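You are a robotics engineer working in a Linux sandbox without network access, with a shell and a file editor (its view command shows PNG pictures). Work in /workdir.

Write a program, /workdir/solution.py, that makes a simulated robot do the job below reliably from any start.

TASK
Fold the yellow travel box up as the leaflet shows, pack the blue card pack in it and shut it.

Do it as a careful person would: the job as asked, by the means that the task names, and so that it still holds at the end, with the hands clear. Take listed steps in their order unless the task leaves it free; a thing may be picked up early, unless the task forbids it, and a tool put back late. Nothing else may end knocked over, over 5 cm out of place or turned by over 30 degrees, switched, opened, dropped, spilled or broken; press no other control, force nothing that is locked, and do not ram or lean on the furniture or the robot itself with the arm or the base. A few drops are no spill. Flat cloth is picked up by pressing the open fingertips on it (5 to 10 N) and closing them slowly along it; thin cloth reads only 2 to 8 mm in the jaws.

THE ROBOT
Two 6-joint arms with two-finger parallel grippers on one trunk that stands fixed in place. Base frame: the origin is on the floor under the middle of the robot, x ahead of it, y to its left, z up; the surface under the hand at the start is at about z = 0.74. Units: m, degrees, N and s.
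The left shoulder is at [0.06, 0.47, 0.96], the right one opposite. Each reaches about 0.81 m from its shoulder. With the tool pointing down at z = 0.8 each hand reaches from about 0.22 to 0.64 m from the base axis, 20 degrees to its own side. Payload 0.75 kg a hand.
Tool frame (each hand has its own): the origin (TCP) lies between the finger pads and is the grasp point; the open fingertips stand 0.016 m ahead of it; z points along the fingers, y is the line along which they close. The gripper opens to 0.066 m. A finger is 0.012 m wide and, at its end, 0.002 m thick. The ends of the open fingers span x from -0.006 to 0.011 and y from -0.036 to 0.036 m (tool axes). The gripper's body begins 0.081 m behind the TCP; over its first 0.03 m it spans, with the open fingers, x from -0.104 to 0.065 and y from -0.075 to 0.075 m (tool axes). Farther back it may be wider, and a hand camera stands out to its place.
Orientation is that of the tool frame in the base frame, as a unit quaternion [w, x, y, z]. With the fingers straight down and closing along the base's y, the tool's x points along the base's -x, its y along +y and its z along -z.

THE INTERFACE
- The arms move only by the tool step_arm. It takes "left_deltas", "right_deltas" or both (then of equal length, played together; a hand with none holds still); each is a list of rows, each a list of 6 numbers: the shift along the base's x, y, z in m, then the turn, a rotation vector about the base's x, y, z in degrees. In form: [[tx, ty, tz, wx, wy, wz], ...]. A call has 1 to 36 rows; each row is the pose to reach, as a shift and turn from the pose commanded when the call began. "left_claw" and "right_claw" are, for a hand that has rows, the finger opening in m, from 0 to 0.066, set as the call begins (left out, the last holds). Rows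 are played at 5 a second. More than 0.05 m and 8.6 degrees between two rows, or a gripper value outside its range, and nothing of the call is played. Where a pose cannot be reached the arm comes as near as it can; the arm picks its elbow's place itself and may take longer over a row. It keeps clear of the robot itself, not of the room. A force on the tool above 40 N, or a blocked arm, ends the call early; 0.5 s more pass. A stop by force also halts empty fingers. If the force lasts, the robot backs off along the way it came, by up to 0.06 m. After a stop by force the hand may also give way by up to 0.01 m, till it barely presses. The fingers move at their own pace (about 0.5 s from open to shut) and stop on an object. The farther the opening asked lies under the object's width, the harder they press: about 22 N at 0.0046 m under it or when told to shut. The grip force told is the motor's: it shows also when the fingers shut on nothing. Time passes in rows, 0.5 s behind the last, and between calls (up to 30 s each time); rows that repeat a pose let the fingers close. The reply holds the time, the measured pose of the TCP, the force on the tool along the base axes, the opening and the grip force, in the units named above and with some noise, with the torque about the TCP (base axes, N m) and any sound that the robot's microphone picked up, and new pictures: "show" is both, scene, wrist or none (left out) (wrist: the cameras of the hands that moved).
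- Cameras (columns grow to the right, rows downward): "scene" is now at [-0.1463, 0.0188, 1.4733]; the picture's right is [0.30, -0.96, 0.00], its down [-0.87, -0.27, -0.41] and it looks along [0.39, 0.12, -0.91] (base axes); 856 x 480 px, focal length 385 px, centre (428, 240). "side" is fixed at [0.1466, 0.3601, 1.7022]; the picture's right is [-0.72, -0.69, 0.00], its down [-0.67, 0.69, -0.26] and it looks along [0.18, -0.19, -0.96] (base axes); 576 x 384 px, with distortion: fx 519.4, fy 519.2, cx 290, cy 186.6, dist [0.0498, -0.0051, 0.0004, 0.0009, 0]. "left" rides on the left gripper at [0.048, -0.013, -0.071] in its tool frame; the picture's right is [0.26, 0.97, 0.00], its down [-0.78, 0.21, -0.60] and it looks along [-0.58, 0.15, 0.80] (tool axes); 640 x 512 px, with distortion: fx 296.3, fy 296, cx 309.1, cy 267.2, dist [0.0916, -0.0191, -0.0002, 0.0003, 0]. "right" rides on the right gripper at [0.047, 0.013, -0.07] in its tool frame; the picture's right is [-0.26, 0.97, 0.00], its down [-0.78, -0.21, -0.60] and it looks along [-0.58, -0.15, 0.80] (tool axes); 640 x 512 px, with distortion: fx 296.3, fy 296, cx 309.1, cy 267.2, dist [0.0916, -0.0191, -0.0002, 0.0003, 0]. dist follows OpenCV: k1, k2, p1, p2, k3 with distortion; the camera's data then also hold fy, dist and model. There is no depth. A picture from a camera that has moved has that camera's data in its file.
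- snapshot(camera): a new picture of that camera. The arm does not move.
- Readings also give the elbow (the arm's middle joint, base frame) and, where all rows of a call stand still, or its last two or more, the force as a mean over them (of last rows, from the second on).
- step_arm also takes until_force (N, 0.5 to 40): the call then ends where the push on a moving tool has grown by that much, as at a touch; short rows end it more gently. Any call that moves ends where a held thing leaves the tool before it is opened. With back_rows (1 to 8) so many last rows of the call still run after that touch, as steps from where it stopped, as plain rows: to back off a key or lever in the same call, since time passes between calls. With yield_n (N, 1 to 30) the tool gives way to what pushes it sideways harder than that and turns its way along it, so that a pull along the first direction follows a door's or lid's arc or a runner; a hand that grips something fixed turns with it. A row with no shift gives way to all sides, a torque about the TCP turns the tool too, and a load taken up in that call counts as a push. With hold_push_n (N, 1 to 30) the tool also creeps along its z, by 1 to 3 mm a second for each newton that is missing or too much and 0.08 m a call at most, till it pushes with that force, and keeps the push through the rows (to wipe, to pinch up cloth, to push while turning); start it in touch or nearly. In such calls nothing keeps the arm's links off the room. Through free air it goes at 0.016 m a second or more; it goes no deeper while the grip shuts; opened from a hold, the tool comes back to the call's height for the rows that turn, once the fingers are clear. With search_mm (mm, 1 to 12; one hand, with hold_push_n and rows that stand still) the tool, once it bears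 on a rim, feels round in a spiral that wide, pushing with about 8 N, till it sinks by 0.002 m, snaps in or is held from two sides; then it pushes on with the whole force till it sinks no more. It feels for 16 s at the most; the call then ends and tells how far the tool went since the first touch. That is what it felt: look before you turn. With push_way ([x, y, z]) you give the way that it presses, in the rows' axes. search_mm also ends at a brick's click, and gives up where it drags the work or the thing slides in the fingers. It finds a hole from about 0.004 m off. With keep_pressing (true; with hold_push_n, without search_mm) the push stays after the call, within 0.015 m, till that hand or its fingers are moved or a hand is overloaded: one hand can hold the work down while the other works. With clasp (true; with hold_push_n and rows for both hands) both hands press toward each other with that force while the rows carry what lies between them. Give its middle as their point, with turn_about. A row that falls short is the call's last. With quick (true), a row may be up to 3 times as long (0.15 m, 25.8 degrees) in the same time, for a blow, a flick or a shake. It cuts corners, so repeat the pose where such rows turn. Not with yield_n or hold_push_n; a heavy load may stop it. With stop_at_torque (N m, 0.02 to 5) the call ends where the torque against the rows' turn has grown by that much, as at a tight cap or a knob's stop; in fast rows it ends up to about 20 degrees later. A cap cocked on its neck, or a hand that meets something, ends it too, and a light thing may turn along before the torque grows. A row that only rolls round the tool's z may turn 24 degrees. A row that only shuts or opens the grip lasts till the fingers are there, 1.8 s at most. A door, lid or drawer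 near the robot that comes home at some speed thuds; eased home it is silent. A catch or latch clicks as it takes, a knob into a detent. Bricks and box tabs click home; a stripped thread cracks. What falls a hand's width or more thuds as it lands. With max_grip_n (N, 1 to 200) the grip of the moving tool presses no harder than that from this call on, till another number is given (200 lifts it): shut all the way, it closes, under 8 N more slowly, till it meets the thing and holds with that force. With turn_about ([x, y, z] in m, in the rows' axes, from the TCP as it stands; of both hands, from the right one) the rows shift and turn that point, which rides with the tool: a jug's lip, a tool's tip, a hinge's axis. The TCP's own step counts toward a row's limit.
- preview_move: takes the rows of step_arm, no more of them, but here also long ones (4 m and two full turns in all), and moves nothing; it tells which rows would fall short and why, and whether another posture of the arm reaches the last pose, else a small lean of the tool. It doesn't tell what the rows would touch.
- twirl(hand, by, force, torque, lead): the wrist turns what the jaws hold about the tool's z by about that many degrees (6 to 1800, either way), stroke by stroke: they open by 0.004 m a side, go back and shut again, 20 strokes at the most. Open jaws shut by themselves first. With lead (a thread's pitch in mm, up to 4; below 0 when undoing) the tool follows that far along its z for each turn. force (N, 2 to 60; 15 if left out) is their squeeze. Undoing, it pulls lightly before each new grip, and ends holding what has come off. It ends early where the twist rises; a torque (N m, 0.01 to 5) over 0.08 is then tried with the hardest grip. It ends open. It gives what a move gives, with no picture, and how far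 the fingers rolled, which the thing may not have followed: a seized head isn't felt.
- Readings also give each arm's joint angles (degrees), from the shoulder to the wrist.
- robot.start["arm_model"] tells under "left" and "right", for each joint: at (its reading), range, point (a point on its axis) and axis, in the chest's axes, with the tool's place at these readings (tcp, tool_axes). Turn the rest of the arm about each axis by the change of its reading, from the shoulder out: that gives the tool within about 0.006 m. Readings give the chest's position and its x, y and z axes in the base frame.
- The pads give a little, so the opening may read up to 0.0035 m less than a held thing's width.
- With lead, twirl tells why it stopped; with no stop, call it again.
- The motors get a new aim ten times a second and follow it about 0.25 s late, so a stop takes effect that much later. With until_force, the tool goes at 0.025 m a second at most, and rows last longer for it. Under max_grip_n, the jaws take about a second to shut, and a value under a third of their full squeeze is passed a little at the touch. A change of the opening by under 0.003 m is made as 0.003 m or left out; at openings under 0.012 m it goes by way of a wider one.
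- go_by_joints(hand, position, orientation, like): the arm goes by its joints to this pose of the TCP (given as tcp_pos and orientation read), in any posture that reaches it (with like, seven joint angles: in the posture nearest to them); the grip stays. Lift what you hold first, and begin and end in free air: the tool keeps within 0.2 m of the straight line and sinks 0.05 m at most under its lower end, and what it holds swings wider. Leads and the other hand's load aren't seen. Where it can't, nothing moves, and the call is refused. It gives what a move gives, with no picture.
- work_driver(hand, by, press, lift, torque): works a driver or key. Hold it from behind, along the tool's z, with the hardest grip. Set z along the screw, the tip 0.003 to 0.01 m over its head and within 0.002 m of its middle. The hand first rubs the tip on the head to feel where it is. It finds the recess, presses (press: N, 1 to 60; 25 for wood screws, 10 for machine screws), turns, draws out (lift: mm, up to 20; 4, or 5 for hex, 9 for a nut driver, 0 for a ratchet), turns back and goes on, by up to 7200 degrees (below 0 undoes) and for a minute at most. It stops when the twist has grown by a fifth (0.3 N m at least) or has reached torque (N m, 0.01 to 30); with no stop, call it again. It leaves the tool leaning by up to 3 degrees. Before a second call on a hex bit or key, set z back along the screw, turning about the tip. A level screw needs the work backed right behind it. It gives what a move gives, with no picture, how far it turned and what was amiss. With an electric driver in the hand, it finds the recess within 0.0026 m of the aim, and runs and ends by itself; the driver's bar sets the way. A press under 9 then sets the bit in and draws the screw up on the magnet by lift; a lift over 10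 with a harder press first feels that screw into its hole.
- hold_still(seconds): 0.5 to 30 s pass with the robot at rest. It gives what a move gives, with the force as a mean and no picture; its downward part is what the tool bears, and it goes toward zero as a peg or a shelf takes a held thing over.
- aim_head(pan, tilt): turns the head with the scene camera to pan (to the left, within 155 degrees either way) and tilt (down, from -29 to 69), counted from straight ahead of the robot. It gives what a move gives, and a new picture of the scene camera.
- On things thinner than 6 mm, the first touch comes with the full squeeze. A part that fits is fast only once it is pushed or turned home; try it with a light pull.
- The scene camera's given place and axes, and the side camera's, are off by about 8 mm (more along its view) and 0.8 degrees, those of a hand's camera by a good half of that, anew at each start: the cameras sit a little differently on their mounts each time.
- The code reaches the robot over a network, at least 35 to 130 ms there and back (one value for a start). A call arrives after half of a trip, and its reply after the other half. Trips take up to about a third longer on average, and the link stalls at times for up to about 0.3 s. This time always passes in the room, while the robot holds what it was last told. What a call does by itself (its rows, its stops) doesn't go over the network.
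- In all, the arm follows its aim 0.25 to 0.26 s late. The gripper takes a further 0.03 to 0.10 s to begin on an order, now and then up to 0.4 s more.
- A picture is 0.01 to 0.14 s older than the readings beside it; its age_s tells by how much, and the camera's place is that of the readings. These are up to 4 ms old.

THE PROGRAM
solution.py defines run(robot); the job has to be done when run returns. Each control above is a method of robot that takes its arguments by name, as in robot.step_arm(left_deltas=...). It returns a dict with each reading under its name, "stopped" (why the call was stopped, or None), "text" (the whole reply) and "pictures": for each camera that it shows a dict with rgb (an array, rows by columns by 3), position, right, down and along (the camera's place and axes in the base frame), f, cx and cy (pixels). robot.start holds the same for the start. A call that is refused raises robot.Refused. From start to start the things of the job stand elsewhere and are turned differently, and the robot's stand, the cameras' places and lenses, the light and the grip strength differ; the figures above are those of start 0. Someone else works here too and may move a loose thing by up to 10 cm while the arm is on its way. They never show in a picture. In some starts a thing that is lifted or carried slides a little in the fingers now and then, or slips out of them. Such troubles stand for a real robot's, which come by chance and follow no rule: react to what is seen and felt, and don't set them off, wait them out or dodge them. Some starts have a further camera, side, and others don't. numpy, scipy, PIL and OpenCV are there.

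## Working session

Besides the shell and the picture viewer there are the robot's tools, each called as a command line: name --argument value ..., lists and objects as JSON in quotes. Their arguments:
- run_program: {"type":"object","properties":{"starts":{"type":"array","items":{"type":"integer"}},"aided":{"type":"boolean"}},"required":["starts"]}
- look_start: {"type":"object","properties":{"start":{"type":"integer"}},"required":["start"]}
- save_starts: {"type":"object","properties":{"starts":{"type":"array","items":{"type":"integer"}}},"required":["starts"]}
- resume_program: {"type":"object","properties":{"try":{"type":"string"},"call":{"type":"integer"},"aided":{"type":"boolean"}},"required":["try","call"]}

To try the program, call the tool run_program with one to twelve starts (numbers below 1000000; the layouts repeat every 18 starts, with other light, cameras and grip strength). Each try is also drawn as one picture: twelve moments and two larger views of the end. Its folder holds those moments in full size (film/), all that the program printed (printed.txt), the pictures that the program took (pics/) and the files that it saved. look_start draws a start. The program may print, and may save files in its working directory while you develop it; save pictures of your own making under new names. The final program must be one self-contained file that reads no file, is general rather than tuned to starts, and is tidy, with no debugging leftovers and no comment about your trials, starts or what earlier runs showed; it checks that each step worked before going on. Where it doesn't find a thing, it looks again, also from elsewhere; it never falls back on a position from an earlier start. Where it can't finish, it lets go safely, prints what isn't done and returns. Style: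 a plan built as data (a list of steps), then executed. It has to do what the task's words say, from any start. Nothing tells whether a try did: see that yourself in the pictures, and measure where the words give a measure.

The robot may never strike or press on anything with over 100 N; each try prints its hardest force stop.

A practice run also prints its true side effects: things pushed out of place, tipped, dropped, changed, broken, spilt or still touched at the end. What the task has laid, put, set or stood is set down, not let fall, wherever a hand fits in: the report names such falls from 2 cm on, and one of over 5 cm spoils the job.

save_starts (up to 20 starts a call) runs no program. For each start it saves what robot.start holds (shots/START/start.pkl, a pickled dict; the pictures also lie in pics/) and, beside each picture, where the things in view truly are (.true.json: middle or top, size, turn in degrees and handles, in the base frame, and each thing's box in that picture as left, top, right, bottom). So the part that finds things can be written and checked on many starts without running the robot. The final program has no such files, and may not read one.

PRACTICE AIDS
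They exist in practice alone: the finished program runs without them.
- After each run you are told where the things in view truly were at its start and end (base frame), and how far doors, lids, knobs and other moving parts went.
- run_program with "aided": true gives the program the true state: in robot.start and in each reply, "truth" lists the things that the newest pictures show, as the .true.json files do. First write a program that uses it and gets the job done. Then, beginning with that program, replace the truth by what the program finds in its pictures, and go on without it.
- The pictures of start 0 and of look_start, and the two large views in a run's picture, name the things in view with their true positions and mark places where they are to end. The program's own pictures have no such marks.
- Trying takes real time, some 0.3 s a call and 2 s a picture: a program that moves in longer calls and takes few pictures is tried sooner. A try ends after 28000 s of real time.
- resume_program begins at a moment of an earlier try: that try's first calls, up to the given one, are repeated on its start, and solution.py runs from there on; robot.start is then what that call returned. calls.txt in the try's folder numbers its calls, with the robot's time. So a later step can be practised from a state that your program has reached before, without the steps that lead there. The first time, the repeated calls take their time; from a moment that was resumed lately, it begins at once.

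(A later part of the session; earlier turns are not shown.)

```bash
cd /workdir && cat src/50_job.py dev/harness.py
```

```text
# ---------------------------------------------------------------- the job

NEAR_SPOT = np.array([0.335, 0.06])
WORK_SPOT = np.array([0.39, 0.04])
PACK_SPOT = np.array([0.36, -0.25])


def grid(us, vs):
    return list(product(us, vs))


@dataclass
class Flap:
    """A flap to be lifted by an edge. The tables go by its crease's angle."""
    crease: str
    edge: tuple
    out: float
    way: float
    slide: float
    torque: float
    lean: dict
    back: dict
    squeeze: dict

    def stop(self, angle, flip, lean=None, shift=(0, 0, 0), back=None):
        """The hand's pose and push with the edge swung up by an angle."""
        def table(values):
            return np.interp(angle, list(values), list(values.values()))

        panel, out = PANELS[self.crease], bearing(self.out)
        swing = about(panel.pivot, panel.axis * angle * DEG)
        edge = np.array([*self.edge, 0]) * MM
        lean = (table(self.lean) if lean is None else lean) * DEG
        along, inside = -np.sin(lean) * out - np.cos(lean) * Z, swing.R @ Z
        outward = unit(np.cross(along, swing.R @ np.cross(Z, out)))
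        face = along - 0.09 * outward
        face = unit(face - max(0, face @ inside) * inside)
        tip = swing(edge + shift) + (table(self.back) if back is None else back) * MM * face
        tip[2] = max(tip[2], -1 * MM)
        lever = np.linalg.norm(np.cross(panel.axis, edge - panel.pivot))
        push = self.torque / lever * min(1, 0.25 + angle / 16) * Z - table(self.squeeze) * out
        return hand_at(tip, pointing(along, flip * outward), flip, WIDE_OPEN), swing.R @ push


class Folder(Bench):
    def survey(self):
        for hand in HANDS:
            self.jump(hand, parking(hand))
        self.take(self.robot.aim_head(pan=5, tilt=55))
        view = self.picture("scene")
        score, x, y, yaw = find_blank(self.belief, view)
        self.belief.place(x, y, yaw, 20 * MM, 2 * DEG)
        self.belief.fit(view, self.belief.box_edges)
        self.pack = find_pack(self.belief, view)[1]
        self.leaflet = find_leaflet(self.belief, view)

    def calibrate_roughly(self):
        for hand in HANDS:
            side, frame = SIDE[hand], self.belief.frame()
            spots = [hand_at(frame.p + [0.03, side * away, 0.15], attitude(-20 * side, lean, 100 * side))
                     for away, lean in ((0.05, 10), (0.1, 20), (0.15, 30), (0.2, 35))]
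            room = Room(self.surroundings(), self.body(other(hand)))
            self.travel(hand, self.choose(hand, [(k * MM, [spot], spot) for k, spot in enumerate(spots)], WIDE_OPEN, room),
                        WIDE_OPEN, show="wrist")
            view = self.picture(hand)
            self.belief.fit(view, self.belief.finger_edges)
            self.belief.fit(view, self.belief.box_edges)
            self.park(hand)
        view = self.picture("scene")
        self.pack = find_pack(self.belief, view)[1]
        self.leaflet = find_leaflet(self.belief, view)

    def calibrate(self):
        for hand in HANDS:
            side = SIDE[hand]
            for point, R in (((-10, 130, 70), attitude(-90 * side, 25, 80 * side)), ((40, 120, 60), attitude(0, 35, 80 * side)),
                             ((0, 130, 70), attitude(-170 * side, 10, 90 * side))):
                self.travel(hand, self.belief.frame() @ hand_at(np.array(point) * [1, side, 1] * MM, R), WIDE_OPEN, show="wrist")
                self.look(hand, 0)

    def clear_pack(self):
        hand = "right"
        for _ in range(3):
            if self.pack.p[1] < PACK_SPOT[1] + 0.02:
                return
            R = attitude(30, 10, -90)
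            self.travel(hand, hand_at(self.pack.p + 0.09 * Z, R), WIDE_OPEN, show="wrist")
            self.pack = find_pack(self.belief, self.picture(hand))[1]
            start, end = (hand_at([*place[:2], TABLE_Z + 24 * MM], R) for place in (self.pack.p, PACK_SPOT))
            self.move({hand: [raised(start, 0.03), raised(start, 6 * MM)]}, grip={hand: 0})
            pull = 2 * unit(end.p - start.p) - 6 * Z
            self.move({hand: [(start, -6 * Z), (start, pull), (end, pull), (end, -4 * Z)]}, speed=0.06)
            self.move({hand: [raised(end, 0.01), raised(end, 0.07)]})
            self.move({hand: [raised(end, 0.09)]}, grip={hand: WIDE_OPEN}, pause=2, show="wrist")
            self.pack = find_pack(self.belief, self.picture(hand))[1]

    def drag_box(self, spot):
        spots = [(0, 150), (0, 115), (140, 95)][:3 if self.belief.angle("back")[0] < 5 else 2]
        length = (self.belief.poses()["tuck"]([0.255, 0, 0]) - self.belief.frame().p) @ self.belief.frame().R[:, 0]
        x = min(spot[0], self.leaflet[np.abs(self.leaflet[:, 1] - spot[1]) < 0.12, 0].min(initial=1) - length - 0.02)
        for _ in range(3):
            frame = self.belief.frame()
            goal = Pose([x, spot[1], frame.p[2]])
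            shift, turned = frame.gap(goal)
            if shift < 15 * MM and turned < 5 * DEG:
                return
            self.let_go()
            frames, grips = [frame.toward(goal, share) for share in (0, 0.5, 1)], {}
            room = Room(self.surroundings(), *[box_cloud(each, self.belief.angles()) for each in frames])
            for hand in HANDS:
                ways = []
                for (k, (u, v)), (cost, R) in product(enumerate(spots), pressing_attitudes(hand)):
                    grip = hand_at(np.array([u, v * SIDE[hand], 1]) * MM, R)
                    ways.append((cost + k * 2 * MM, [each @ grip for each in frames], grip))
                grips[hand] = self.choose(hand, ways, 0, room)
                self.travel(hand, raised(frame @ grips[hand], 0.04), 0, show="wrist")
                self.look(hand)
            frame = self.belief.frame()
            frames = [frame.toward(goal, share) for share in np.linspace(0, 1, 5)]
            self.move({hand: [raised(frame @ grip, 5 * MM), (frame @ grip, -6 * Z)] for hand, grip in grips.items()}, speed=0.04)
            paths = {}
            for hand, grip in grips.items():
                pull = 2 * unit((goal @ grip).p - (frame @ grip).p) - 6 * Z
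                paths[hand] = [(each @ grip, pull) for each in frames] + [(goal @ grip, -6 * Z)]
            self.move(paths, speed=0.05, spin=15)
            ends = [self.tool(hand)(TIP_Z * Z + TIP_X * X) for hand in HANDS]
            self.move({hand: [raised(self.aim(hand), 4 * MM), raised(self.aim(hand), 0.07)] for hand in HANDS}, show="wrist")
            self.belief.place(*goal.p[:2], 0, 10 * MM, 4 * DEG)
            for hand in HANDS:
                self.look(hand, 0)

    def plan_lift(self, hand, flap, angles, holds, leans=()):
        """Picks the way round for the hand, and has the other hand hold the box clear of its path."""
        frame, ways = self.belief.frame(), []
        for flip in (1, -1):
            stops = [flap.stop(0, flip, lean) for lean in leans] + [flap.stop(angle, flip) for angle in angles]
            poses = [frame @ pose for pose, _ in stops]
            ways.append((0.2 * (poses[0].R[:, 0] @ (frame(np.mean(holds, 0) @ [X, Y] * MM) - poses[0].p) < 0) * 0.02, poses, (flip, poses)))
        moving = [name for name in CREASES if flap.crease in carried_by(name)]
        flip, poses = self.choose(hand, ways, WIDE_OPEN, Room(self.surroundings(), self.box(but=moving)))
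        self.hold(other(hand), holds, (flap.edge, flap.out if leans else flap.way), *self.sweep(hand, poses, WIDE_OPEN),
                  *[self.box({flap.crease: angle}) for angle in angles])
        return flip

    def swing_up(self, hand, flap, flip, first, last, dwell):
        """Swings a flap up from one angle to another, holds it there a while and lets it spring back."""
        for a, b in zip((first, 30, 90), (30, 90, last)):
            if a < min(b, last):
                self.move({hand: [self.on_box(*flap.stop(each, flip)) for each in np.linspace(max(a, first), min(b, last), 7)]}, speed=0.03, spin=20)
                self.note(f"{flap.crease} {min(b, last)}")
        self.take(self.robot.hold_still(seconds=dwell))
        self.belief.expect(flap.crease, 0.5 * last, 4 + 0.05 * last)
        self.move({hand: [self.on_box(flap.stop(each, flip)[0]) for each in np.linspace(last, max(5, 0.5 * last - 12), 6)]}, speed=0.06)
        self.move({hand: [drawn_back(self.aim(hand), 0.04)]}, show="wrist")
        self.look(hand)
        self.note("rest %.0f" % self.belief.angle(flap.crease)[0])

    def raise_flap(self, hand, flap, angle, holds, dwell):
        """Reaches under a flap that already stands off the table, and swings it up."""
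        first = max(4, self.belief.angle(flap.crease)[0] - 10)
        flip = self.plan_lift(hand, flap, np.linspace(first, angle, 6), holds)
        outside = flap.stop(first, flip, shift=16 * MM * bearing(flap.out))[0]
        self.travel(hand, self.belief.frame() @ raised(outside, 20 * MM), WIDE_OPEN, show="wrist")
        self.look(hand)
        self.move({hand: [self.on_box(outside), self.on_box(flap.stop(first, flip)[0])]}, speed=0.04)
        self.swing_up(hand, flap, flip, first, angle, dwell)

    def scoop(self, hand, flap, holds):
        """Works a fingertip under the edge of a flat flap and bends it up a little."""
        flip = self.plan_lift(hand, flap, (0, 15, 30), holds, leans=[4])
        out = bearing(flap.out)
        along = np.cross(Z, out) * np.sign(flap.slide)
        start = -abs(flap.slide)

        def stop(lean, way, away, height, push=0, down=0, drag=0):
            pose = flap.stop(0, flip, lean, (way * along + away * out + (height - 1) * Z) * MM, 0)[0]
            return self.on_box(pose, drag * along - push * out - down * Z)

        def felt(lean):
            tip = [TIP_X, flip * WIDE_OPEN / 2, TIP_Z]
            miss = self.belief.frame().R.T @ (self.tool(hand)(tip) - stop(lean, 0, 0, 0)[0](tip)) / MM
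            return miss @ along, miss @ out, miss[2]

        self.travel(hand, stop(4, start, 10, 25)[0], WIDE_OPEN, show="wrist")
        self.look(hand)
        self.move({hand: [stop(4, start, 6, 8)]})
        self.move({hand: [stop(4, start, 5, 0, 0, 4), stop(4, start, 0, 0, 6.5, 4)]}, speed=0.02)
        way, away, table = felt(4)
        self.note("edge %.1f %.1f %.1f" % felt(4))
        self.move({hand: [stop(4, way, away, table, 4, 1), stop(4, way, away, table + 4, 4, -0.5)]}, speed=0.008)
        self.note("nudged %.1f %.1f %.1f" % felt(4))
        self.move({hand: [stop(4, way, away + 1, table + 3), stop(4, way, away + 7, table + 4)]}, speed=0.012)
        self.note("dropped %.1f %.1f %.1f" % felt(4))
        self.move({hand: [stop(10, start, away + 5, table, 0, 4), stop(10, start, away, table, 6, 4)]}, speed=0.02)
        self.note("second %.1f %.1f %.1f" % felt(10))
        lean = flap.lean[0]
        self.move({hand: [stop(12, start * 0.8, away, table, 5, 3, 4), stop(lean, 0, away - 4, table, 5, 2, 4)]},
                  speed=0.015, spin=15, show="wrist")
        self.belief.expect(flap.crease, 4, 4)
        self.look(hand)
        self.note("wedged %.1f %.1f %.1f" % felt(lean))
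        self.swing_up(hand, flap, flip, 8, 30, 2)

    def turn_lid(self, angle, dwell):
        """Takes the lid by its side and swings the back wall over with it."""
        hand, now = "left", self.belief.angle("back")[0]
        self.park("right")

        def stop(degrees, flip, slant):
            swing = about(PANELS["back"].pivot, PANELS["back"].axis * degrees * DEG)
            return self.belief.frame() @ swing @ hand_at(np.array([185, 62, 0]) * MM, pointing(-bearing(90 - slant), flip * Z))

        ways = [(abs(slant - 30) * 0.2 * MM, [stop(each, flip, slant) for each in np.linspace(now, angle, 5)], (flip, slant))
                for flip, slant in product((1, -1), (20, 30, 40))]
        way = self.choose(hand, ways, 0.03, Room(self.surroundings(), self.body("right")))
        self.travel(hand, drawn_back(stop(now, *way), 0.09), 0.044, show="wrist")
        self.look(hand)
        now = self.belief.angle("back")[0]
        self.move({hand: [drawn_back(stop(now, *way), 0.07), stop(now, *way)]}, speed=0.06)
        self.move({hand: [stop(now, *way)]}, grip={hand: 0}, pause=3)
        self.note("pinched")
        for a, b in ((now, 90), (90, angle)):
            self.move({hand: [(stop(each, *way), -np.interp(each, [60, 85, 110, 140], [0, 4, 4, 2]) * Z) for each in np.linspace(a, b, 6)]},
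                      speed=0.06, spin=25)
            self.note(f"back {b}")
        self.take(self.robot.hold_still(seconds=dwell))
        self.move({hand: [(stop(each, *way), -3 * Z) for each in np.linspace(angle, 0.6 * angle, 8)]}, speed=0.06, spin=25)
        self.note("returned")
        self.belief.expect("back", 0.6 * angle, 5)
        self.move({hand: [self.aim(hand)]}, grip={hand: 0.044}, pause=2)
        self.move({hand: [drawn_back(self.aim(hand), 0.09)]}, show="wrist")
        self.look(hand, 6 * MM)

    def sweep_round(self, hand, name, spot, angle, force):
        """Leads a small flap round its crease with the closed fingertips."""
        panel, now = PANELS[name], self.belief.angle(name)[0]
        angles = np.linspace(now - 22, angle, 12)

        def stop(degrees, R, share):
            swing = self.belief.poses()[panel.parent] @ about(panel.pivot, panel.axis * degrees * DEG)
            spin = turn(share * degrees * DEG * (swing.R @ panel.axis))
            return hand_at(swing(np.array([*spot, -3]) * MM), spin @ self.belief.frame().R @ R), force * swing.R[:, 2]

        side, ways = SIDE[hand], []
        for lean, toward, heading, share in product((15, 35, 50, 62), (60, 90, 120), range(-180, 180, 45), (0, 0.35, -0.35)):
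            R = attitude(heading * side, lean, toward * side)
            poses = [stop(each, R, share)[0] for each in angles[[0, 3, 6, 9, 11]]]
            ways.append(((abs(share) * 4 + abs(lean - 35) * 0.05) * MM, poses, (R, share, poses)))
        *way, poses = self.choose(hand, ways, 0, Room(self.surroundings(), self.box(but=[name])), tips=True)
        self.hold(other(hand), grid((-30, -15, 0), -side * np.array([0, 25, 45, 65])), ((0, 90 * side), 0), *self.sweep(hand, poses, 0))
        self.travel(hand, drawn_back(poses[0], 0.05), 0, show="wrist")
        self.look(hand)
        self.move({hand: [stop(angles[0], *way)[0]]})
        self.note(name)
        self.move({hand: [stop(each, *way) for each in angles[1:7]]}, speed=0.05)
        self.note(name)
        self.move({hand: [stop(each, *way) for each in angles[7:]]}, speed=0.05)
        self.take(self.robot.hold_still(seconds=12))
        self.note(name)
        self.belief.expect(name, 0.6 * angle, 8)
        self.move({hand: [stop(each, *way)[0] for each in np.linspace(angle, 0.6 * angle - 25, 5)]}, speed=0.06)
        self.move({hand: [drawn_back(self.aim(hand), 0.05)]}, show="wrist")
        self.look(hand)
        self.note(name + " %.0f±%.0f" % self.belief.angle(name))

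    def note(self, tag):
        pass


WING = Flap("left wing", (165, 120.5), 90, 90, 22, 0.08, lean={0: 35}, back={0: 5, 15: 8}, squeeze={10: 3, 30: 1.5})
BACK = Flap("back", (165, 120.5), 90, 0, 22, 0.19, lean={0: 40, 15: 45}, back={0: 12, 30: 15, 70: 18}, squeeze={15: 1.5, 60: 0})
FRONT = Flap("front", (-102, 40), 180, 180, 22, 0.19, lean={0: 28, 40: 25, 90: 10, 130: 5}, back={0: 5, 15: 7, 80: 11},
             squeeze={5: 3, 25: 1.5, 50: 0})


def side_flap(hand):
    side = SIDE[hand]
    return Flap(hand + " outer", (-10, 187.5 * side), 90 * side, 90, 20 * side, 0.12, lean={0: 30, 30: 30, 85: 5},
                back={0: 6, 35: 9, 80: 14}, squeeze={10: 3, 30: 2, 60: 0})
# ---- development harness
import pickle,os,time,glob
np.set_printoptions(precision=2,suppress=True,linewidth=170)
def overlay(belief,view,gamma=.75):
    im=(255*(view.rgb/255.)**gamma).astype(np.uint8).copy();cam=belief.camera(view)[0];poses=belief.poses()
    P=np.array([poses[NAMES[k]](p) for k,p in zip(BLANK.panel,BLANK.point)]);px=view.project(cam,P)
    ok=view.inside(px)&(cam.inverse()(P)[:,2]>.02);lab,reach=BLANK.cast(poses,cam.p,unit(P-cam.p));ok&=reach>np.linalg.norm(P-cam.p,axis=1)-.004
    for q in px[ok]: im[int(q[1]+.5),int(q[0]+.5)]=(255,0,0)
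    for q in getattr(view,'matched',[]):
        if view.inside(q): im[int(q[1]+.5),int(q[0]+.5)]=(0,0,255)
    return im
def sheet(ims,fn,cols=3):
    h=max(i.shape[0] for i in ims);w=max(i.shape[1] for i in ims);W=np.zeros((h*((len(ims)+cols-1)//cols),w*cols,3),np.uint8)
    for k,i in enumerate(ims): W[k//cols*h:k//cols*h+i.shape[0],k%cols*w:k%cols*w+i.shape[1]]=i
    cv2.imwrite(fn,W[...,::-1])
LOG=[]
class Count:
    """counts calls like calls.txt does"""
    def __init__(s,robot,n=0): s._r=robot;s.n=n;s.start=robot.start;s.truth={}
    def __getattr__(s,k):
        if k in('dry','g'): return None
        f=getattr(s._r,k)
        def call(**kw):
            s.n+=1;r=f(**kw)
            if 'left_tcp_pos' in r and getattr(s,'g',None):
                s.g.take(r);LOG.append((s.n,k,{h:(a.kinematics.solve(a.command,a.joints)[0],a.joints,a.force,np.array(r[h+'_moment']),a.aim) for h,a in s.g.arms.items()}));pickle.dump(LOG,open('log.pkl','wb'))
            for key,val in r.items():
                if key not in s.start and key not in('pictures','truth','stopped','text','taken') and 'mean' not in key and 'allow' not in key and 'sound' not in key: print('  KEY',s.n,key,val)
            if r.get('pictures'): s.truth={t['name'].replace('yellow travel box ','').replace(' wall','').replace(' lid',''):t for t in r.get('truth',[])}
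            for key,val in r.items():
                if 'sound' in key or 'hear' in key: print('  SOUND',s.n,key,val)
            return r
        return call
def ang(g,names=None):
    T=g.robot.truth;b=T.get('yellow travel box')
    short=lambda n:''.join(w[0] for w in n.split()) if ' ' in n else n
    return (f"box {b['centre']} {b['yaw']+90:.0f} t{b['tilt']} " if b else '')+' '.join(f"{short(n)}={t['now']:.0f}" for n,t in sorted(T.items()) if 'now' in t and (abs(t['now'])>=.5 if names is None else n in names))
def checkpoint(g,name,extra=None):
    r=g.robot;g.robot=None;rep=g.reply;g.reply=None
    pickle.dump((r.n,{h:{k:(v if not isinstance(v,Pose) else (v.p,v.R)) for k,v in a.__dict__.items() if k!='kinematics'} for h,a in g.arms.items()},g.belief.x,g.belief.P,getattr(g,'start0',None) or {k:v for k,v in r.start.items() if k!='pictures'},extra),open(f'ck_{name}.pkl','wb'));g.robot=r;g.reply=rep
    print('CHECKPOINT',name,'call',r.n)
def restore(robot,path):
    n,arms,x,P,st,extra=pickle.load(open(path,'rb'))
    c=Count(robot,n);c.start=st;g=Rig(c);c.g=g;g.start0=st;g.belief.x,g.belief.P=x,P
    for h,d in arms.items():
        for k,v in d.items(): setattr(g.arms[h],k,Pose(*v) if isinstance(v,tuple) else v)
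    g.reply=robot.start;g.extra=extra
    return g
SHOTS=[]
def shot(g,cam,tag='',crop=True):
    v=g.view(cam);im=(255*(v.rgb/255.)**.75).astype(np.uint8)
    if cam=='scene':
        c=v.project(v.stated,g.belief.frame()([0.03,0,.04])).astype(int);x0=np.clip(c[0]-100,0,im.shape[1]-200);y0=np.clip(c[1]-80,0,im.shape[0]-160)
        im=cv2.resize(im[y0:y0+160,x0:x0+200],(480,384),interpolation=cv2.INTER_CUBIC)
    else: im=cv2.resize(im[::-1,::-1],(480,384),interpolation=cv2.INTER_AREA)
    im=im.copy();cv2.putText(im,f'{len(SHOTS)} {cam} {tag}',(5,16),0,.55,(255,255,255),1);SHOTS.append(im);sheet(SHOTS,'sheet.png',4)
    print(f'[{len(SHOTS)-1}] {tag}:',ang(g));return v
def tip(g,h,finger=0):
    return (g.belief.frame().inverse()@g.tool(h))([TIP_X,finger*g.arms[h].width/2,TIP_Z])*1e3
def B(g,p,R,finger=0,width=0): return g.belief.frame()@hand_at(np.array(p)*MM,R,finger,width)
def calib(robot):
    g=Rig(Count(robot));g.robot.g=g;b=g.belief
    for h in HANDS: g.jump(h,Pose([.33,.3*SIDE[h],1.0],attitude(-30*SIDE[h])))
    g.take(g.robot.aim_head(pan=5,tilt=55));v=g.view('scene',g.reply)
    sc,x,y,yaw=find_blank(b,v);b.place(x,y,yaw,20*MM,2*DEG);b.fit(v,b.box_edges)
    for h in HANDS:
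        s=SIDE[h]
        for k,(p,R) in enumerate([((0,60*s,130),attitude(-20*s,10,120*s)),((-20,110*s,70),attitude(-90*s,30,100*s)),((30,120*s,60),attitude(0,35,90*s))]):
            g.move({h:[B(g,p,R)]},speed=.2,spin=40,show='wrist');v=g.view(h,g.reply)
            if k==0: b.fit(v,b.finger_edges)
            n=b.fit(v,b.box_edges)
        g.move({h:[B(g,(0,220*s,120),attitude(-40*s,30,90*s))]},speed=.2,spin=40)
    return g
def F(g,f): return g.belief.frame().R@np.array(f,float)
def low(g,p,R,width=0,fingers=(1,-1)):
    "pose with the lowest tip corner at box point p (mm)"
    c=np.array([finger_corner(0,s,0,f,width) for s in(-1,1) for f in fingers])@R.T;k=c[c[:,2]<c[:,2].min()+1e-4].mean(0)
    return g.belief.frame()@Pose(np.array(p)*MM-k,R)
def lowtip(g,h):
    T=g.belief.frame().inverse()@g.tool(h);c=T(np.array([finger_corner(0,s,0,f,g.arms[h].width) for s in(-1,1) for f in (1,-1)]));return c[c[:,2]<c[:,2].min()+1e-3].mean(0)*1e3
def look(g,h,tag=''):
    b=g.belief;b.doubt(2*MM,1*DEG);v=shot(g,h,tag);n=b.fit(v,b.box_edges);return n
def zoom(g,h,finger,tag=''):
    v=g.view(h,g.reply if g.reply.get('pictures',{}).get(h) else None);b=g.belief
    c=v.project(b.camera(v)[0],g.tool(h)([TIP_X,finger*g.arms[h].width/2,TIP_Z])).astype(int);a=(255*(v.rgb/255.)**.6).astype(np.uint8)
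    im=cv2.resize(cv2.getRectSubPix(a,(125,100),(float(c[0]),float(c[1])))[::-1,::-1],(300,240),interpolation=cv2.INTER_CUBIC).copy()
    cv2.putText(im,tag,(5,16),0,.55,(255,255,255),1);SHOTS.append(im);sheet(SHOTS,'sheet.png',5)
# ---- job harness
VIEWS=[]
def pack_state(g):
    enc=lambda v:('POSE',v.p,v.R) if isinstance(v,Pose) else v
    return dict(n=g.robot.n,arms={h:{k:enc(v) for k,v in a.__dict__.items() if k!='kinematics'} for h,a in g.arms.items()},x=g.belief.x.copy(),P=g.belief.P.copy(),
      own={k:enc(v) for k,v in g.__dict__.items() if k not in('robot','arms','belief','reply')},start={k:v for k,v in g.robot.start.items() if k not in('pictures','truth')})
def unpack_state(g,d):
    dec=lambda v:Pose(*v[1:]) if isinstance(v,tuple) and len(v)==3 and isinstance(v[0],str) and v[0]=='POSE' else v
    g.belief.x,g.belief.P=d['x'].copy(),d['P'].copy()
    for h,a in d['arms'].items():
        for k,v in a.items(): setattr(g.arms[h],k,dec(v))
    for k,v in d['own'].items(): setattr(g,k,dec(v))
class Dev(Folder):
    verbose=True;active='left'
    def view(s,camera,reply=None):
        reply=reply or s.robot.snapshot(camera=camera);v=super().view(camera,reply)
        if getattr(s.robot,'dry',0)!=1:
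            os.makedirs('views',exist_ok=True);pickle.dump(dict(camera=camera,picture=reply['pictures'][camera],state=pack_state(s),truth=s.robot.truth),open(f'views/{s.robot.n:03d}_{camera}.pkl','wb'))
        return v
    def ck(s,name):
        if getattr(s.robot,'dry',0)==1: return
        pickle.dump(pack_state(s),open(f'ck_{name}.pkl','wb'));print('CK',name,'call',s.robot.n)
    def choose(s,hand,*a,**k):
        r=super().choose(hand,*a,**k)
        if s.verbose:
            t=''
            if isinstance(r,Pose):
                z=-r.R[:,2];t='tip %s lean %.0f to %.0f cube %.0f'%((r([TIP_X,0,TIP_Z])*1e3).round(),np.arccos(min(1,z[2]))/DEG,np.arctan2(z[1],z[0])/DEG,np.arctan2(r.R[1,0],r.R[0,0])/DEG)
            if isinstance(r,tuple) and isinstance(r[0],np.ndarray):
                z=-r[0][:,2];t='lean %.0f to %.0f cube %.0f %s'%(np.arccos(min(1,z[2]))/DEG,np.arctan2(z[1],z[0])/DEG,np.arctan2(r[0][1,0],r[0][0,0])/DEG,r[1])
            elif isinstance(r,tuple) and isinstance(r[0],Pose):
                r0=r[0];z=-r0.R[:,2];t='tip %s lean %.0f to %.0f cube %.0f %s'%((r0([TIP_X,0,TIP_Z])*1e3).round(),np.arccos(min(1,z[2]))/DEG,np.arctan2(z[1],z[0])/DEG,np.arctan2(r0.R[1,0],r0.R[0,0])/DEG,'stays'*r[1])
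            elif isinstance(r,tuple): t=[x for x in r if isinstance(x,(int,float))]
            print('  chose',hand,'clear %.0f cost %.1f ease %.0f'%(s.chosen[0]*1e3,s.chosen[1]*1e3,s.chosen[2]),t)
        return r
    def truths(s):
        "true angles into the belief"
        for n in CREASES:
            t=s.robot.truth.get(TRUE.get(n,n))
            if t: s.belief.expect(n,t['now'],1.5)
    def note(s,tag,cam=None):
        if getattr(s.robot,'dry',0)==1: return
        h=other(s.holder) if s.holder else s.active;v=s.view(cam or h);a=s.arms[h];f=s.belief.frame().R.T@a.force
        print(f'[{len(SHOTS)}] {tag}: tip',lowtip(s,h).round(1),'f',f.round(),'w %.0f'%(a.width*1e3),ang(s),'| bel %.0f %.0f %.0f seen %d %.2f'%(*s.belief.frame().p[:2]*1e3,s.belief.x[35]/DEG,*getattr(s,'seen',(0,0))))
        im=(255*(v.rgb/255.)**.7).astype(np.uint8)
        if v.camera=='scene':
            c=v.project(v.stated,s.belief.frame()([0.02,0,.06])).astype(int);x0=np.clip(c[0]-100,0,im.shape[1]-200);y0=np.clip(c[1]-80,0,im.shape[0]-160);im=cv2.resize(im[y0:y0+160,x0:x0+200],(400,320),interpolation=cv2.INTER_CUBIC)
        else: im=cv2.resize(im[::-1,::-1],(400,320),interpolation=cv2.INTER_AREA)
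        im=im.copy();cv2.putText(im,f'{len(SHOTS)} {tag}',(5,16),0,.55,(255,255,255),1);SHOTS.append(im);sheet(SHOTS,'sheet.png',4)
TRUE={'tuck':'tuck flap'}
def begin(robot,path=None):
    if getattr(robot,'dry',0)==1: return robot.rig
    if path is None:
        g=Dev(Count(robot));g.robot.g=g;g.reply=robot.start;return g
    d=pickle.load(open('/workdir/runs/'+path,'rb'));c=Count(robot,d['n']);c.start=d['start'];g=Dev(c);c.g=g;unpack_state(g,d);g.reply={};return g
def load_view(fn):
    d=pickle.load(open(fn,'rb'))
    class R: start=d['state']['start'];n=0;truth=d['truth'];dry=1
    g=Dev(R);unpack_state(g,d['state']);return g,g.view(d['camera'],{'pictures':{d['camera']:d['picture']}})
def tipzoom(fn,finger=1,half=30,scale=6):
    g,v=load_view(fn);h=v.camera;b=g.belief;cam=b.camera(v)[0];T=g.tool(h);w=g.arms[h].width
    c=v.project(cam,T([TIP_X,finger*w/2,TIP_Z]));a=(255*(v.rgb/255.)**.55).astype(np.uint8)
    im=cv2.resize(cv2.getRectSubPix(a,(2*half,2*half),(float(c[0]),float(c[1])))[::-1,::-1],None,fx=scale,fy=scale,interpolation=cv2.INTER_CUBIC).copy()
    cv2.putText(im,os.path.basename(fn)[:3],(5,16),0,.55,(255,255,255),1);return im


def true_angle(g,n):
    if getattr(g.robot,'dry',0)==1: return g.belief.angle(n)[0]
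    t=g.robot.truth.get(TRUE.get(n,n));return t['now'] if t else g.belief.angle(n)[0]
def until(g,n,least,f,tries=4):
    for k in range(tries):
        f()
        a=true_angle(g,n)
        if a>=least: return
        if getattr(g.robot,'dry',0)!=1: g.truths()
    raise Failed(n+' not up')
```

```bash
cd /workdir && cat src/30_vision.py src/35_things.py dev/dry.py
```

```text
# ---------------------------------------------------------------- seeing

class View:
    """One picture with its lens, and the readings of the arms when it was taken."""

    def __init__(self, camera, picture, joints, widths):
        self.camera, self.joints, self.widths = camera, joints, widths
        self.rgb = picture["rgb"]
        self.focal = np.array([picture["f"], picture.get("fy", picture["f"])])
        self.centre = np.array([picture["cx"], picture["cy"]])
        self.dist = np.array(picture.get("dist", np.zeros(5)), float)
        axes = np.array([picture["right"], picture["down"], picture["along"]]).T
        self.stated = Pose(picture["position"], turn(rotvec(axes)))
        smooth = cv2.GaussianBlur(self.rgb.astype(np.float32), (0, 0), 0.7)
        red, green, blue = np.moveaxis(smooth, -1, 0)
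        self.bright = smooth.max(-1)
        self.light = np.log(red + green + 20)
        self.yellow = (green - blue) / (green + blue + 10)
        self.blue = (blue - red) / (blue + red + 10)

    def project(self, pose, points):
        local = pose.inverse()(points)
        flat = local[..., :2] / np.maximum(local[..., 2:], 1e-3)
        square = np.minimum((flat ** 2).sum(-1, keepdims=True), 3)
        return flat * (1 + self.dist[0] * square + self.dist[1] * square ** 2) * self.focal + self.centre

    def rays(self, pose, pixels):
        bent = (np.asarray(pixels) - self.centre) / self.focal
        flat = bent
        for _ in range(5):
            square = np.minimum((flat ** 2).sum(-1, keepdims=True), 3)
            flat = bent / (1 + self.dist[0] * square + self.dist[1] * square ** 2)
        return unit(np.concatenate([flat, np.ones_like(flat[..., :1])], -1) @ pose.R.T)

    def inside(self, pixels, margin=3):
        return ((pixels > margin) & (pixels < np.array(self.rgb.shape[1::-1]) - 1 - margin)).all(-1)

    def across(self, pose, points, tangents):
        """Where lines show: pixels, the picture's normals, and the pixels that they move per metre."""
        pixels = self.project(pose, points)
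        slopes = np.stack([self.project(pose, points + 1e-5 * axis) - pixels for axis in (X, Y, Z)], -1) / 1e-5
        along = np.einsum("nij,nj->ni", slopes, tangents)
        normals = unit(along[:, ::-1] * [1, -1] + 1e-9)
        return pixels, normals, np.einsum("ni,nij->nj", normals, slopes)


def sample(image, pixels):
    return map_coordinates(image, [pixels[..., 1], pixels[..., 0]], order=1, mode="nearest")


def find_steps(profiles, reach, usable=True):
    """The strongest fall in each profile (half-pixel samples, centred): its offset in pixels and its size."""
    falls = (profiles[:, :-6] - profiles[:, 6:]) * usable
    offsets = (np.arange(falls.shape[1]) - (falls.shape[1] - 1) / 2) / 2
    best = (falls * (np.abs(offsets) <= reach[:, None]) / (1 + (offsets / reach[:, None]) ** 2 / 2)).argmax(1)
    rows = np.arange(len(best))
    window = profiles[rows[:, None], best[:, None] + np.arange(7)]
    share = np.clip((window - window[:, -1:]) / (window[:, :1] - window[:, -1:] + 1e-9), 0, 1)
    return offsets[best] + (share.sum(1) - 3.5) / 2, falls[rows, best]


def blocked(hulls, origin, rays):
    """Which rays meet one of the convex bodies, each given by its planes."""
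    hit = np.zeros(rays.shape[:-1], bool)
    for planes in hulls:
        room, speed = -(planes[:, :3] @ origin + planes[:, 3]), rays @ planes[:, :3].T
        length = room / np.where(np.abs(speed) < 1e-9, 1e-9, speed)
        enter = np.where(speed < 0, length, 0).max(-1)
        hit |= (enter < np.where(speed >= 0, length, np.inf).min(-1)) & (enter > 0)
    return hit


def hull(corners, margin):
    return ConvexHull(corners).equations - [0, 0, 0, margin]


class Belief:
    """What is known of the box and of the robot's own errors, kept as an extended Kalman filter."""
    OFFSETS = {"left": slice(0, 6), "right": slice(6, 12)}
    MOUNT = {"left": slice(12, 18), "right": slice(18, 24), "scene": slice(24, 30)}
    BOX = slice(30, 36)
    ANGLES = slice(36, 36 + len(CREASES))
    SLOP = slice(ANGLES.stop, ANGLES.stop + 6)

    def __init__(self, kinematics):
        self.kinematics = kinematics
        self.x = np.zeros(self.SLOP.stop)
        self.x[self.BOX][2] = TABLE_Z + CARD / 2
        spread = np.zeros_like(self.x)
        for hand in HANDS:
            spread[self.OFFSETS[hand]] = np.array([1, 1, 1, 2.5, 2.5, 2.5]) * DEG
            spread[self.MOUNT[hand]] = [5 * MM] * 3 + [0.4 * DEG] * 3
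        spread[self.MOUNT["scene"]] = [8 * MM, 8 * MM, 12 * MM] + [0.8 * DEG] * 3
        spread[self.BOX] = [0, 0, 1 * MM, 0, 0, 0]
        self.P = np.diag(spread ** 2 + 1e-12)

    def frame(self):
        x = self.x[self.BOX]
        return Pose(x[:3], turn([x[3], x[4], 0]) @ turn(x[5] * Z))

    def angles(self):
        return dict(zip(CREASES, self.x[self.ANGLES]))

    def poses(self):
        return fold(self.frame(), self.angles())

    def angle(self, name):
        """A crease's angle and its uncertainty, in degrees."""
        k = self.ANGLES.start + CREASES.index(name)
        return self.x[k] / DEG, np.sqrt(self.P[k, k]) / DEG

    def forget(self, k, value, spread):
        self.x[k] = value
        self.P[k, :] = self.P[:, k] = 0
        self.P[k, k] = spread ** 2 + 1e-12

    def expect(self, name, degrees, spread):
        self.forget(self.ANGLES.start + CREASES.index(name), degrees * DEG, spread * DEG)

    def place(self, x, y, yaw, spread, turned):
        for k, value, doubt in ((0, x, spread), (1, y, spread), (5, yaw, turned)):
            self.forget(self.BOX.start + k, value, doubt)

    def doubt(self, spread, turned):
        """The box may have slid and turned by so much."""
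        for k, doubt in ((0, spread), (1, spread), (5, turned)):
            self.P[self.BOX.start + k, self.BOX.start + k] += doubt ** 2

    def tool(self, hand, joints):
        return self.kinematics[hand].pose(joints + self.x[self.OFFSETS[hand]])

    def camera(self, view):
        """The camera's true pose, and the screw (spin, shift at the origin) by which each state moves it."""
        screws, pose = np.zeros((len(self.x), 6)), view.stated
        if view.camera in HANDS:
            arm, joints = self.kinematics[view.camera], view.joints[view.camera]
            tool, axes, points = arm.forward(joints + self.x[self.OFFSETS[view.camera]])
            pose = tool @ arm.pose(joints).inverse() @ pose
            screws[self.OFFSETS[view.camera]] = np.hstack([axes, np.cross(points, axes)])
        for part in (self.MOUNT[view.camera], self.SLOP):
            pose = pose @ Pose(self.x[part][:3], turn(self.x[part][3:]))
            screws[part] = np.block([[np.zeros((3, 3)), pose.R.T], [pose.R.T, np.cross(pose.p, pose.R.T)]])
        return pose, screws

    def robot_hulls(self, view):
        hulls = []
        for hand in HANDS:
            joints = view.joints[hand] + self.x[self.OFFSETS[hand]]
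            tool, _, points = self.kinematics[hand].forward(joints)
            parts = gripper_parts(view.widths[hand])
            if hand == view.camera:
                hulls += [hull(tool(part), 1 * MM) for part in parts[:4]]
                continue
            hulls += [hull(tool(part), 5 * MM) for part in parts]
            cube = block((-40, 40), (-40, 40), (-40, 40))
            hulls += [hull(np.vstack([cube + points[a], cube + points[b]]), 0) for a, b in ((1, 2), (2, 4))]
        if view.camera == "scene":
            hulls.append(hull(block((-300, 175), (-620, 620), (815, 835)), 3 * MM))
        return hulls

    def search(self, view, pixels, normals, J, P, scale):
        """Pixels along each normal, as far out as the edge may lie."""
        spread = np.sqrt(np.maximum(((J @ P) * J).sum(1), 0))
        reach = np.clip(scale * spread + 2, 2, 40)
        span = np.ceil(reach.max()) + 2
        return pixels[:, None] + normals[:, None] * np.arange(-span, span + 0.1, 0.5)[:, None], reach

    def box_edges(self, view, P, scale):
        """How far the box's edges show from where they are expected, and how that hangs on the state."""
        camera, screws = self.camera(view)
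        poses = self.poses()
        R = np.array([poses[name].R for name in NAMES])[BLANK.panel]
        origins = np.array([poses[name].p for name in NAMES])[BLANK.panel]
        points = np.einsum("nij,nj->ni", R, BLANK.point) + origins
        outward, up = np.einsum("nij,nj->ni", R, BLANK.normal), R[:, :, 2]
        sight = unit(camera.p - points)
        facing, edge_on = (sight * up).sum(1), (sight * outward).sum(1)
        points = points + up * (-np.sign(facing * edge_on) * CARD / 2 * ~BLANK.hinged)[:, None]
        pixels, normals, pull = view.across(camera, points, np.cross(up, outward))
        flip = np.sign((pull * outward).sum(1))[:, None]
        normals, pull = normals * flip, pull * flip
        keep = np.flatnonzero(view.inside(pixels, 6) & (camera.inverse()(points)[:, 2] > 0.03))
        rays = view.rays(camera, pixels[keep, None] + normals[keep, None] * np.array([-4, -2.5, 2.5, 4])[:, None])
        label, reach = BLANK.cast(poses, camera.p, rays)
        own = BLANK.panel[keep, None]
        far = np.linalg.norm(points[keep] - camera.p, axis=1)
        clear = (label[:, :2] == own).all(1) & (label[:, 2] == label[:, 3]) & (label[:, 2] != own[:, 0])
        clear &= ~blocked(self.robot_hulls(view), camera.p, rays[:, [0, 3]]).any(1)
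        bare = label[:, 2] < 0
        behind = np.array([poses[name].R[:, 2] for name in NAMES])[label[:, 2]]
        creased = BLANK.hinged[keep] & (np.abs((behind * up[keep]).sum(1)) < 0.85)
        clear &= bare | creased | (~BLANK.hinged[keep] & (reach[:, 2] > far + 6 * MM))
        keep, bare = keep[clear], bare[clear]
        if not len(keep):
            return np.zeros((0, len(self.x))), np.zeros(0), np.zeros(0), np.zeros(0, bool), pixels[keep]
        points, pixels, normals, pull = points[keep], pixels[keep], normals[keep], pull[keep]

        J = -np.hstack([np.cross(points, pull), pull]) @ screws.T
        J[:, self.BOX] = np.hstack([pull, np.cross(points - poses["floor"].p, pull)])
        for k, name in enumerate(CREASES):
            moved = np.isin(BLANK.panel[keep], [j for j, other in enumerate(NAMES) if name in carried_by(other)])
            axis, pivot = poses[name].R @ PANELS[name].axis, poses[name](PANELS[name].pivot)
            J[:, self.ANGLES.start + k] = moved * (np.cross(axis, points - pivot) * pull).sum(1)

        line, reach = self.search(view, pixels, normals, J, P, scale)
        yellow, light, bright = (sample(image, line) for image in (view.yellow, view.light, view.bright))
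        seen = view.inside(line, 1)
        card = seen[:, :-6] & seen[:, 6:] & (yellow[:, :-6] > 0.3)
        miss, fall = find_steps(yellow, reach, card & (bright[:, 6:] > 25))
        found = fall > 0.13
        if not bare.all():
            both = card & (yellow[:, 6:] > 0.3)
            darker, down = find_steps(light, reach, both)
            lighter, rise = find_steps(-light, reach, both)
            miss = np.where(bare, miss, np.where(down > rise, darker, lighter))
            found = np.where(bare, found, np.maximum(down, rise) > 0.07)
        noise = np.where(bare, 1.0, 2.0)
        return J, miss, noise, found, pixels + normals * miss[:, None]

    def finger_edges(self, view, P, scale):
        """The same for the outline of the camera's own open fingers."""
        camera, screws = self.camera(view)
        tool = self.tool(view.camera, view.joints[view.camera])
        width, lines = view.widths[view.camera], []
        for sign in (1, -1):
            ends = [[finger_corner(back, side, face, sign, width) for back in (1 * MM, 36 * MM)]
                    for side, face in ((-1, 0), (1, 1))]
            ends.append([finger_corner(0, side, 0, sign, width) for side in (-1, 1)])
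            middle = finger_corner(20 * MM, 1, 0, sign, width)
            for (a, b), count in zip(ends, (18, 18, 8)):
                lines += [(a + share * (b - a), b - a, middle) for share in np.linspace(0.1, 0.9, count)]
        points, tangents, middles = np.moveaxis(np.array(lines), 1, 0)
        points = tool(points)
        pixels, normals, pull = view.across(camera, points, unit(tangents) @ tool.R.T)
        flip = np.sign(((pixels - view.project(camera, tool(middles))) * normals).sum(1))[:, None]
        normals, pull = normals * flip, pull * flip
        J = np.zeros((len(points), len(self.x)))
        mount = self.MOUNT[view.camera]
        J[:, mount] = -np.hstack([np.cross(points, pull), pull]) @ screws[mount].T
        line, reach = self.search(view, pixels, normals, J, P, scale)
        bright = sample(view.bright, line)
        miss, rise = find_steps(-bright, reach, bright[:, :-6] < 90)
        return J, miss, np.full(len(miss), 0.7), rise > 22, pixels + normals * miss[:, None]

    def fit(self, view, edges):
        """Takes in one picture. Tells for each edge point in view whether it shows where it is now expected."""
        slop = [0.6 * MM] * 3 + [0.15 * DEG] * 3 if view.camera in HANDS else [0.1 * MM] * 3 + [0.01 * DEG] * 3
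        for k, spread in zip(range(self.SLOP.start, self.SLOP.stop), slop):
            self.forget(k, 0, spread)
        start, prior = self.x.copy(), self.P
        P = prior
        for narrow in (1, 0.6, 0.35, 0.2, 0.1, 0.03, 0, 0):
            J, miss, noise, found, pixels = edges(view, narrow ** 2 * prior + P * (narrow < 1), 2.5)
            target = miss + J @ (self.x - start)
            width = noise + narrow * np.sqrt(np.maximum(((J @ prior) * J).sum(1), 0))
            left = miss
            for _ in range(6):
                weight = found / (1 + (left / width) ** 2) ** 2 / (8 * noise ** 2)
                P = np.linalg.solve(np.eye(len(start)) + prior @ J.T @ (J * weight[:, None]), prior)
                step = P @ J.T @ (weight * target)
                left = target - J @ step
                width = np.maximum(noise, 0.8 * width)
            self.x = start + step
        self.P = (P + P.T) / 2
        agree = found & (np.abs(left) < 1.5 * noise)
        view.matched = pixels[agree]
        return agree


def table_map(view, pose, height, cell):
    """The picture's pixel for each cell of a level grid, and the grid."""
    xs, ys = np.meshgrid(np.arange(-0.1, 1.0, cell), np.arange(-0.7, 0.8, cell), indexing="ij")
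    grid = np.stack([xs, ys, np.full_like(xs, height)], -1)
    pixels = view.project(pose, grid)
    return pixels, grid, view.inside(pixels) & (pose.inverse()(grid)[..., 2] > 0.05)


def find_blank(belief, view):
    """The flat blank's place and heading, and how well its shape fits there (up to 1)."""
    cell = 4 * MM
    pixels, grid, seen = table_map(view, belief.camera(view)[0], TABLE_Z, cell)
    bright = sample(view.bright, pixels)
    lit = seen & (bright > 0.45 * np.percentile(bright[seen], 90))
    evidence = (lit * np.clip((sample(view.yellow, pixels) - 0.33) / 0.08, -1, 1)).astype(np.float32)
    near = np.stack(np.meshgrid(*[np.arange(-72, 73) * cell] * 2, indexing="ij"), -1)
    best = (-np.inf,)
    for yaw in np.arange(-180, 180, 3) * DEG:
        shape = (BLANK.label(near @ turn(yaw * Z)[:2, :2]) >= 0).astype(np.float32)
        rim = cv2.dilate(shape, np.ones((9, 9))) - shape
        score = cv2.filter2D(evidence, -1, shape - rim, borderType=cv2.BORDER_CONSTANT) / (shape + rim).sum()
        at = np.unravel_index(score.argmax(), score.shape)
        best = max(best, (score[at], *grid[at][:2], yaw))
    return best


PACK = block((-37, 37), (-27, 27), (0, 24))


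def blue_patches(view):
    """The pixels of the largest blue patches, by ever stricter measures of blue."""
    for least in (0.03, 0.16, 0.3):
        blue = cv2.morphologyEx(np.uint8((view.blue > least) & (view.bright > 25)), cv2.MORPH_OPEN, np.ones((3, 3)))
        _, labels, stats, _ = cv2.connectedComponentsWithStats(blue)
        for k in 1 + np.argsort(-stats[1:, cv2.CC_STAT_AREA])[:8]:
            if np.percentile(view.blue[labels == k], 90) > 0.2:
                yield np.argwhere(labels == k)[:, ::-1]


def find_pack(belief, view):
    """The pose of the pack's underside on the table, and how well its shape fits there (up to 1)."""
    camera = belief.camera(view)[0]
    best = (0, None)
    for patch in blue_patches(view):
        middle = patch.mean(0)
        ray = view.rays(camera, middle)
        place = camera.p + ray * (TABLE_Z + 0.02 - camera.p[2]) / min(ray[2], -0.1)
        size = 0.07 * view.focal[0] / np.linalg.norm(place - camera.p)
        if not 0.15 < len(patch) / size ** 2 < 2 or not 0.1 < place[0] < 0.8 or abs(place[1]) > 0.6:
            continue
        zoom = 60 / size
        pixels = middle + np.stack(np.meshgrid(*[np.arange(-80, 80) / zoom] * 2), -1)
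        tone = sample(view.blue, pixels)
        evidence = np.clip((tone - np.median(tone) - 0.2) / 0.1, -1, 1)
        _, labels = cv2.connectedComponents(np.uint8(evidence > 0))
        cells = np.argwhere(labels == 1 + np.bincount(labels.ravel(), minlength=2)[1:].argmax())
        if len(cells) < 500:
            continue
        cv2.fillConvexPoly(evidence, cv2.convexHull(np.int32(cells[:, ::-1])), 1)
        evidence *= view.inside(pixels) & ~blocked(belief.robot_hulls(view), camera.p, view.rays(camera, pixels))
        outside = np.maximum(evidence, 0).sum()

        def misfit(x):
            corners = view.project(camera, Pose([*x[:2], TABLE_Z], turn(x[2] * 20 * Z))(PACK))
            outline = cv2.convexHull(np.int32(16 * (corners - pixels[0, 0]) * zoom))
            shape = cv2.fillConvexPoly(np.zeros((160, 160), np.uint8), outline, 255, cv2.LINE_AA, 4)
            return -(shape * evidence).sum() / 255 / max(outside, 0.7 * shape.sum() / 255)

        for yaw in np.arange(-60, 91, 30) * DEG:
            first = np.array([*place[:2], yaw / 20])
            fit = minimize(misfit, first, method="Nelder-Mead", options={
                "initial_simplex": first + np.vstack([np.zeros(3), 6 * MM * np.eye(3)]), "xatol": 1e-4})
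            if -fit.fun > best[0]:
                best = (-fit.fun, Pose([*fit.x[:2], TABLE_Z], turn(np.arctan(np.tan(fit.x[2] * 20)) * Z)))
    return best


def find_leaflet(belief, view):
    """Points along the foot of the white leaflet that stands beyond the blank."""
    pixels, grid, seen = table_map(view, belief.camera(view)[0], TABLE_Z, 4 * MM)
    blue, bright, yellow = (sample(image, pixels) for image in (view.blue, view.bright, view.yellow))
    table = seen & (yellow < 0.3) & (np.linalg.norm(grid - belief.frame()([0.1, 0, 0]), axis=-1) < 0.2)
    tone, light = np.median(blue[table]), np.median(bright[table])
    white = seen & (np.abs(blue - tone - 0.25) < 0.14) & (bright > 0.85 * light)
    white &= grid[..., 0] > belief.frame().p[0] + 0.15
    count, labels = cv2.connectedComponents(cv2.morphologyEx(np.uint8(white), cv2.MORPH_OPEN, np.ones((2, 2))))
    white &= (np.bincount(labels.ravel()) > 150)[labels] & (labels > 0)
    columns = np.flatnonzero(white.any(0))
    return grid[white.argmax(0)[columns], columns]
"""dry run: python3 dev/dry.py devfile layouts..."""
import sys,json;sys.path.insert(0,'/workdir/dev')
from core import *
import core
class DryRobot:
    dry=1;n=0;truth={};rows=0
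    def hold_still(s,seconds): s.rows+=5*seconds;return {}
class Dry(Dev):
    def follow(s,rows,grip=None,pause=0,**o):
        for h,w in (grip or {}).items(): s.arms[h].width=w
        n=len(next(iter(rows.values())));s.robot.rows+=n+pause+3;s.robot.n+=1;worst=1
        for k in range(n):
            for h,p in rows.items():
                a=s.arms[h];old=a.kinematics.pose(a.aim);a.aim=a.joints=p[k][0];a.push=p[k][1];g=old.gap(a.kinematics.pose(a.aim))
                if g[0]>.046 or g[1]>8*DEG: print('   BIG ROW',g)
                if a.aim[4]<8*DEG: s.warn(f'{h} wrist straight')
            if k%2==0 or k==n-1:
                for h in rows:
                    b=s.body(h);c=cKDTree(s.body(other(h))).query(b,distance_upper_bound=.03)[0].min()
                    if c<.012: s.warn(f'hands {c*1e3:.0f}')
                    c=cKDTree(ROBOT_PLATE).query(b,distance_upper_bound=.03)[0].min()
                    if c<.012: s.warn(f'plate {h} {c*1e3:.0f}')
        s.reply={}
    warned=None
    def warn(s,t):
        k=(s.robot.n,t.split()[0])
        if k!=s.warned: print('   WARN call',s.robot.n,t)
        s.warned=k
    def jump(s,h,pose): a=s.arms[h];a.joints=a.kinematics.posture(pose)[0];a.anchor()
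    def take(s,r): pass
    def picture(s,c): return None
    def look(s,*a,**k): pass
    def truths(s): pass
    def survey(s):
        for h in HANDS: s.jump(h,parking(h))
    def calibrate_roughly(s):
        f=s.belief.fit;s.belief.fit=lambda *a:None;L=s.leaflet;core.find_leaflet=lambda *a:L;super().calibrate_roughly()
def make(n):
    st=pickle.load(open(f'/workdir/shots/{n}/start.pkl','rb'));r=DryRobot();r.start=st;g=r.rig=Dry(r);b=g.belief
    d=json.load(open(f'/workdir/shots/{n}/pics/000_scene.true.json'));d=d if isinstance(d,list) else d['things'];T={t['name']:t for t in d}
    t=T['yellow travel box'];b.place(*t['centre'][:2],(t['yaw']+90)*DEG,.001,.01);t=T['blue card pack'];g.pack=Pose([*t['centre'][:2],TABLE_Z],turn((t['yaw']+90)*DEG*Z))
    g.leaflet=FL(b,Rig.view(g,'scene',st));g.reply={}
    def fp(*a):
        p=g.aim('right').p
        return 1,(Pose([*PACK_SPOT,TABLE_Z],g.pack.R) if np.linalg.norm(p[:2]-PACK_SPOT)<.02 else g.pack)
    core.find_pack=fp
    return r
FL=find_leaflet
if __name__=='__main__':
    ns=dict(core.__dict__);exec(open(sys.argv[1]).read(),ns)
    for n in sys.argv[2:]:
        r=make(int(n));t=time.time();print('== layout',n)
        if len(sys.argv)>4: r.rig.verbose=False
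        try: ns['run'](r)
        except Failed as e:
            import traceback;print('   FAILED',e,[f.name for f in traceback.extract_tb(e.__traceback__)][1:])
        print('   calls',r.n,'robot time %.0f cpu %.0f'%(r.rows/5,time.time()-t))
```

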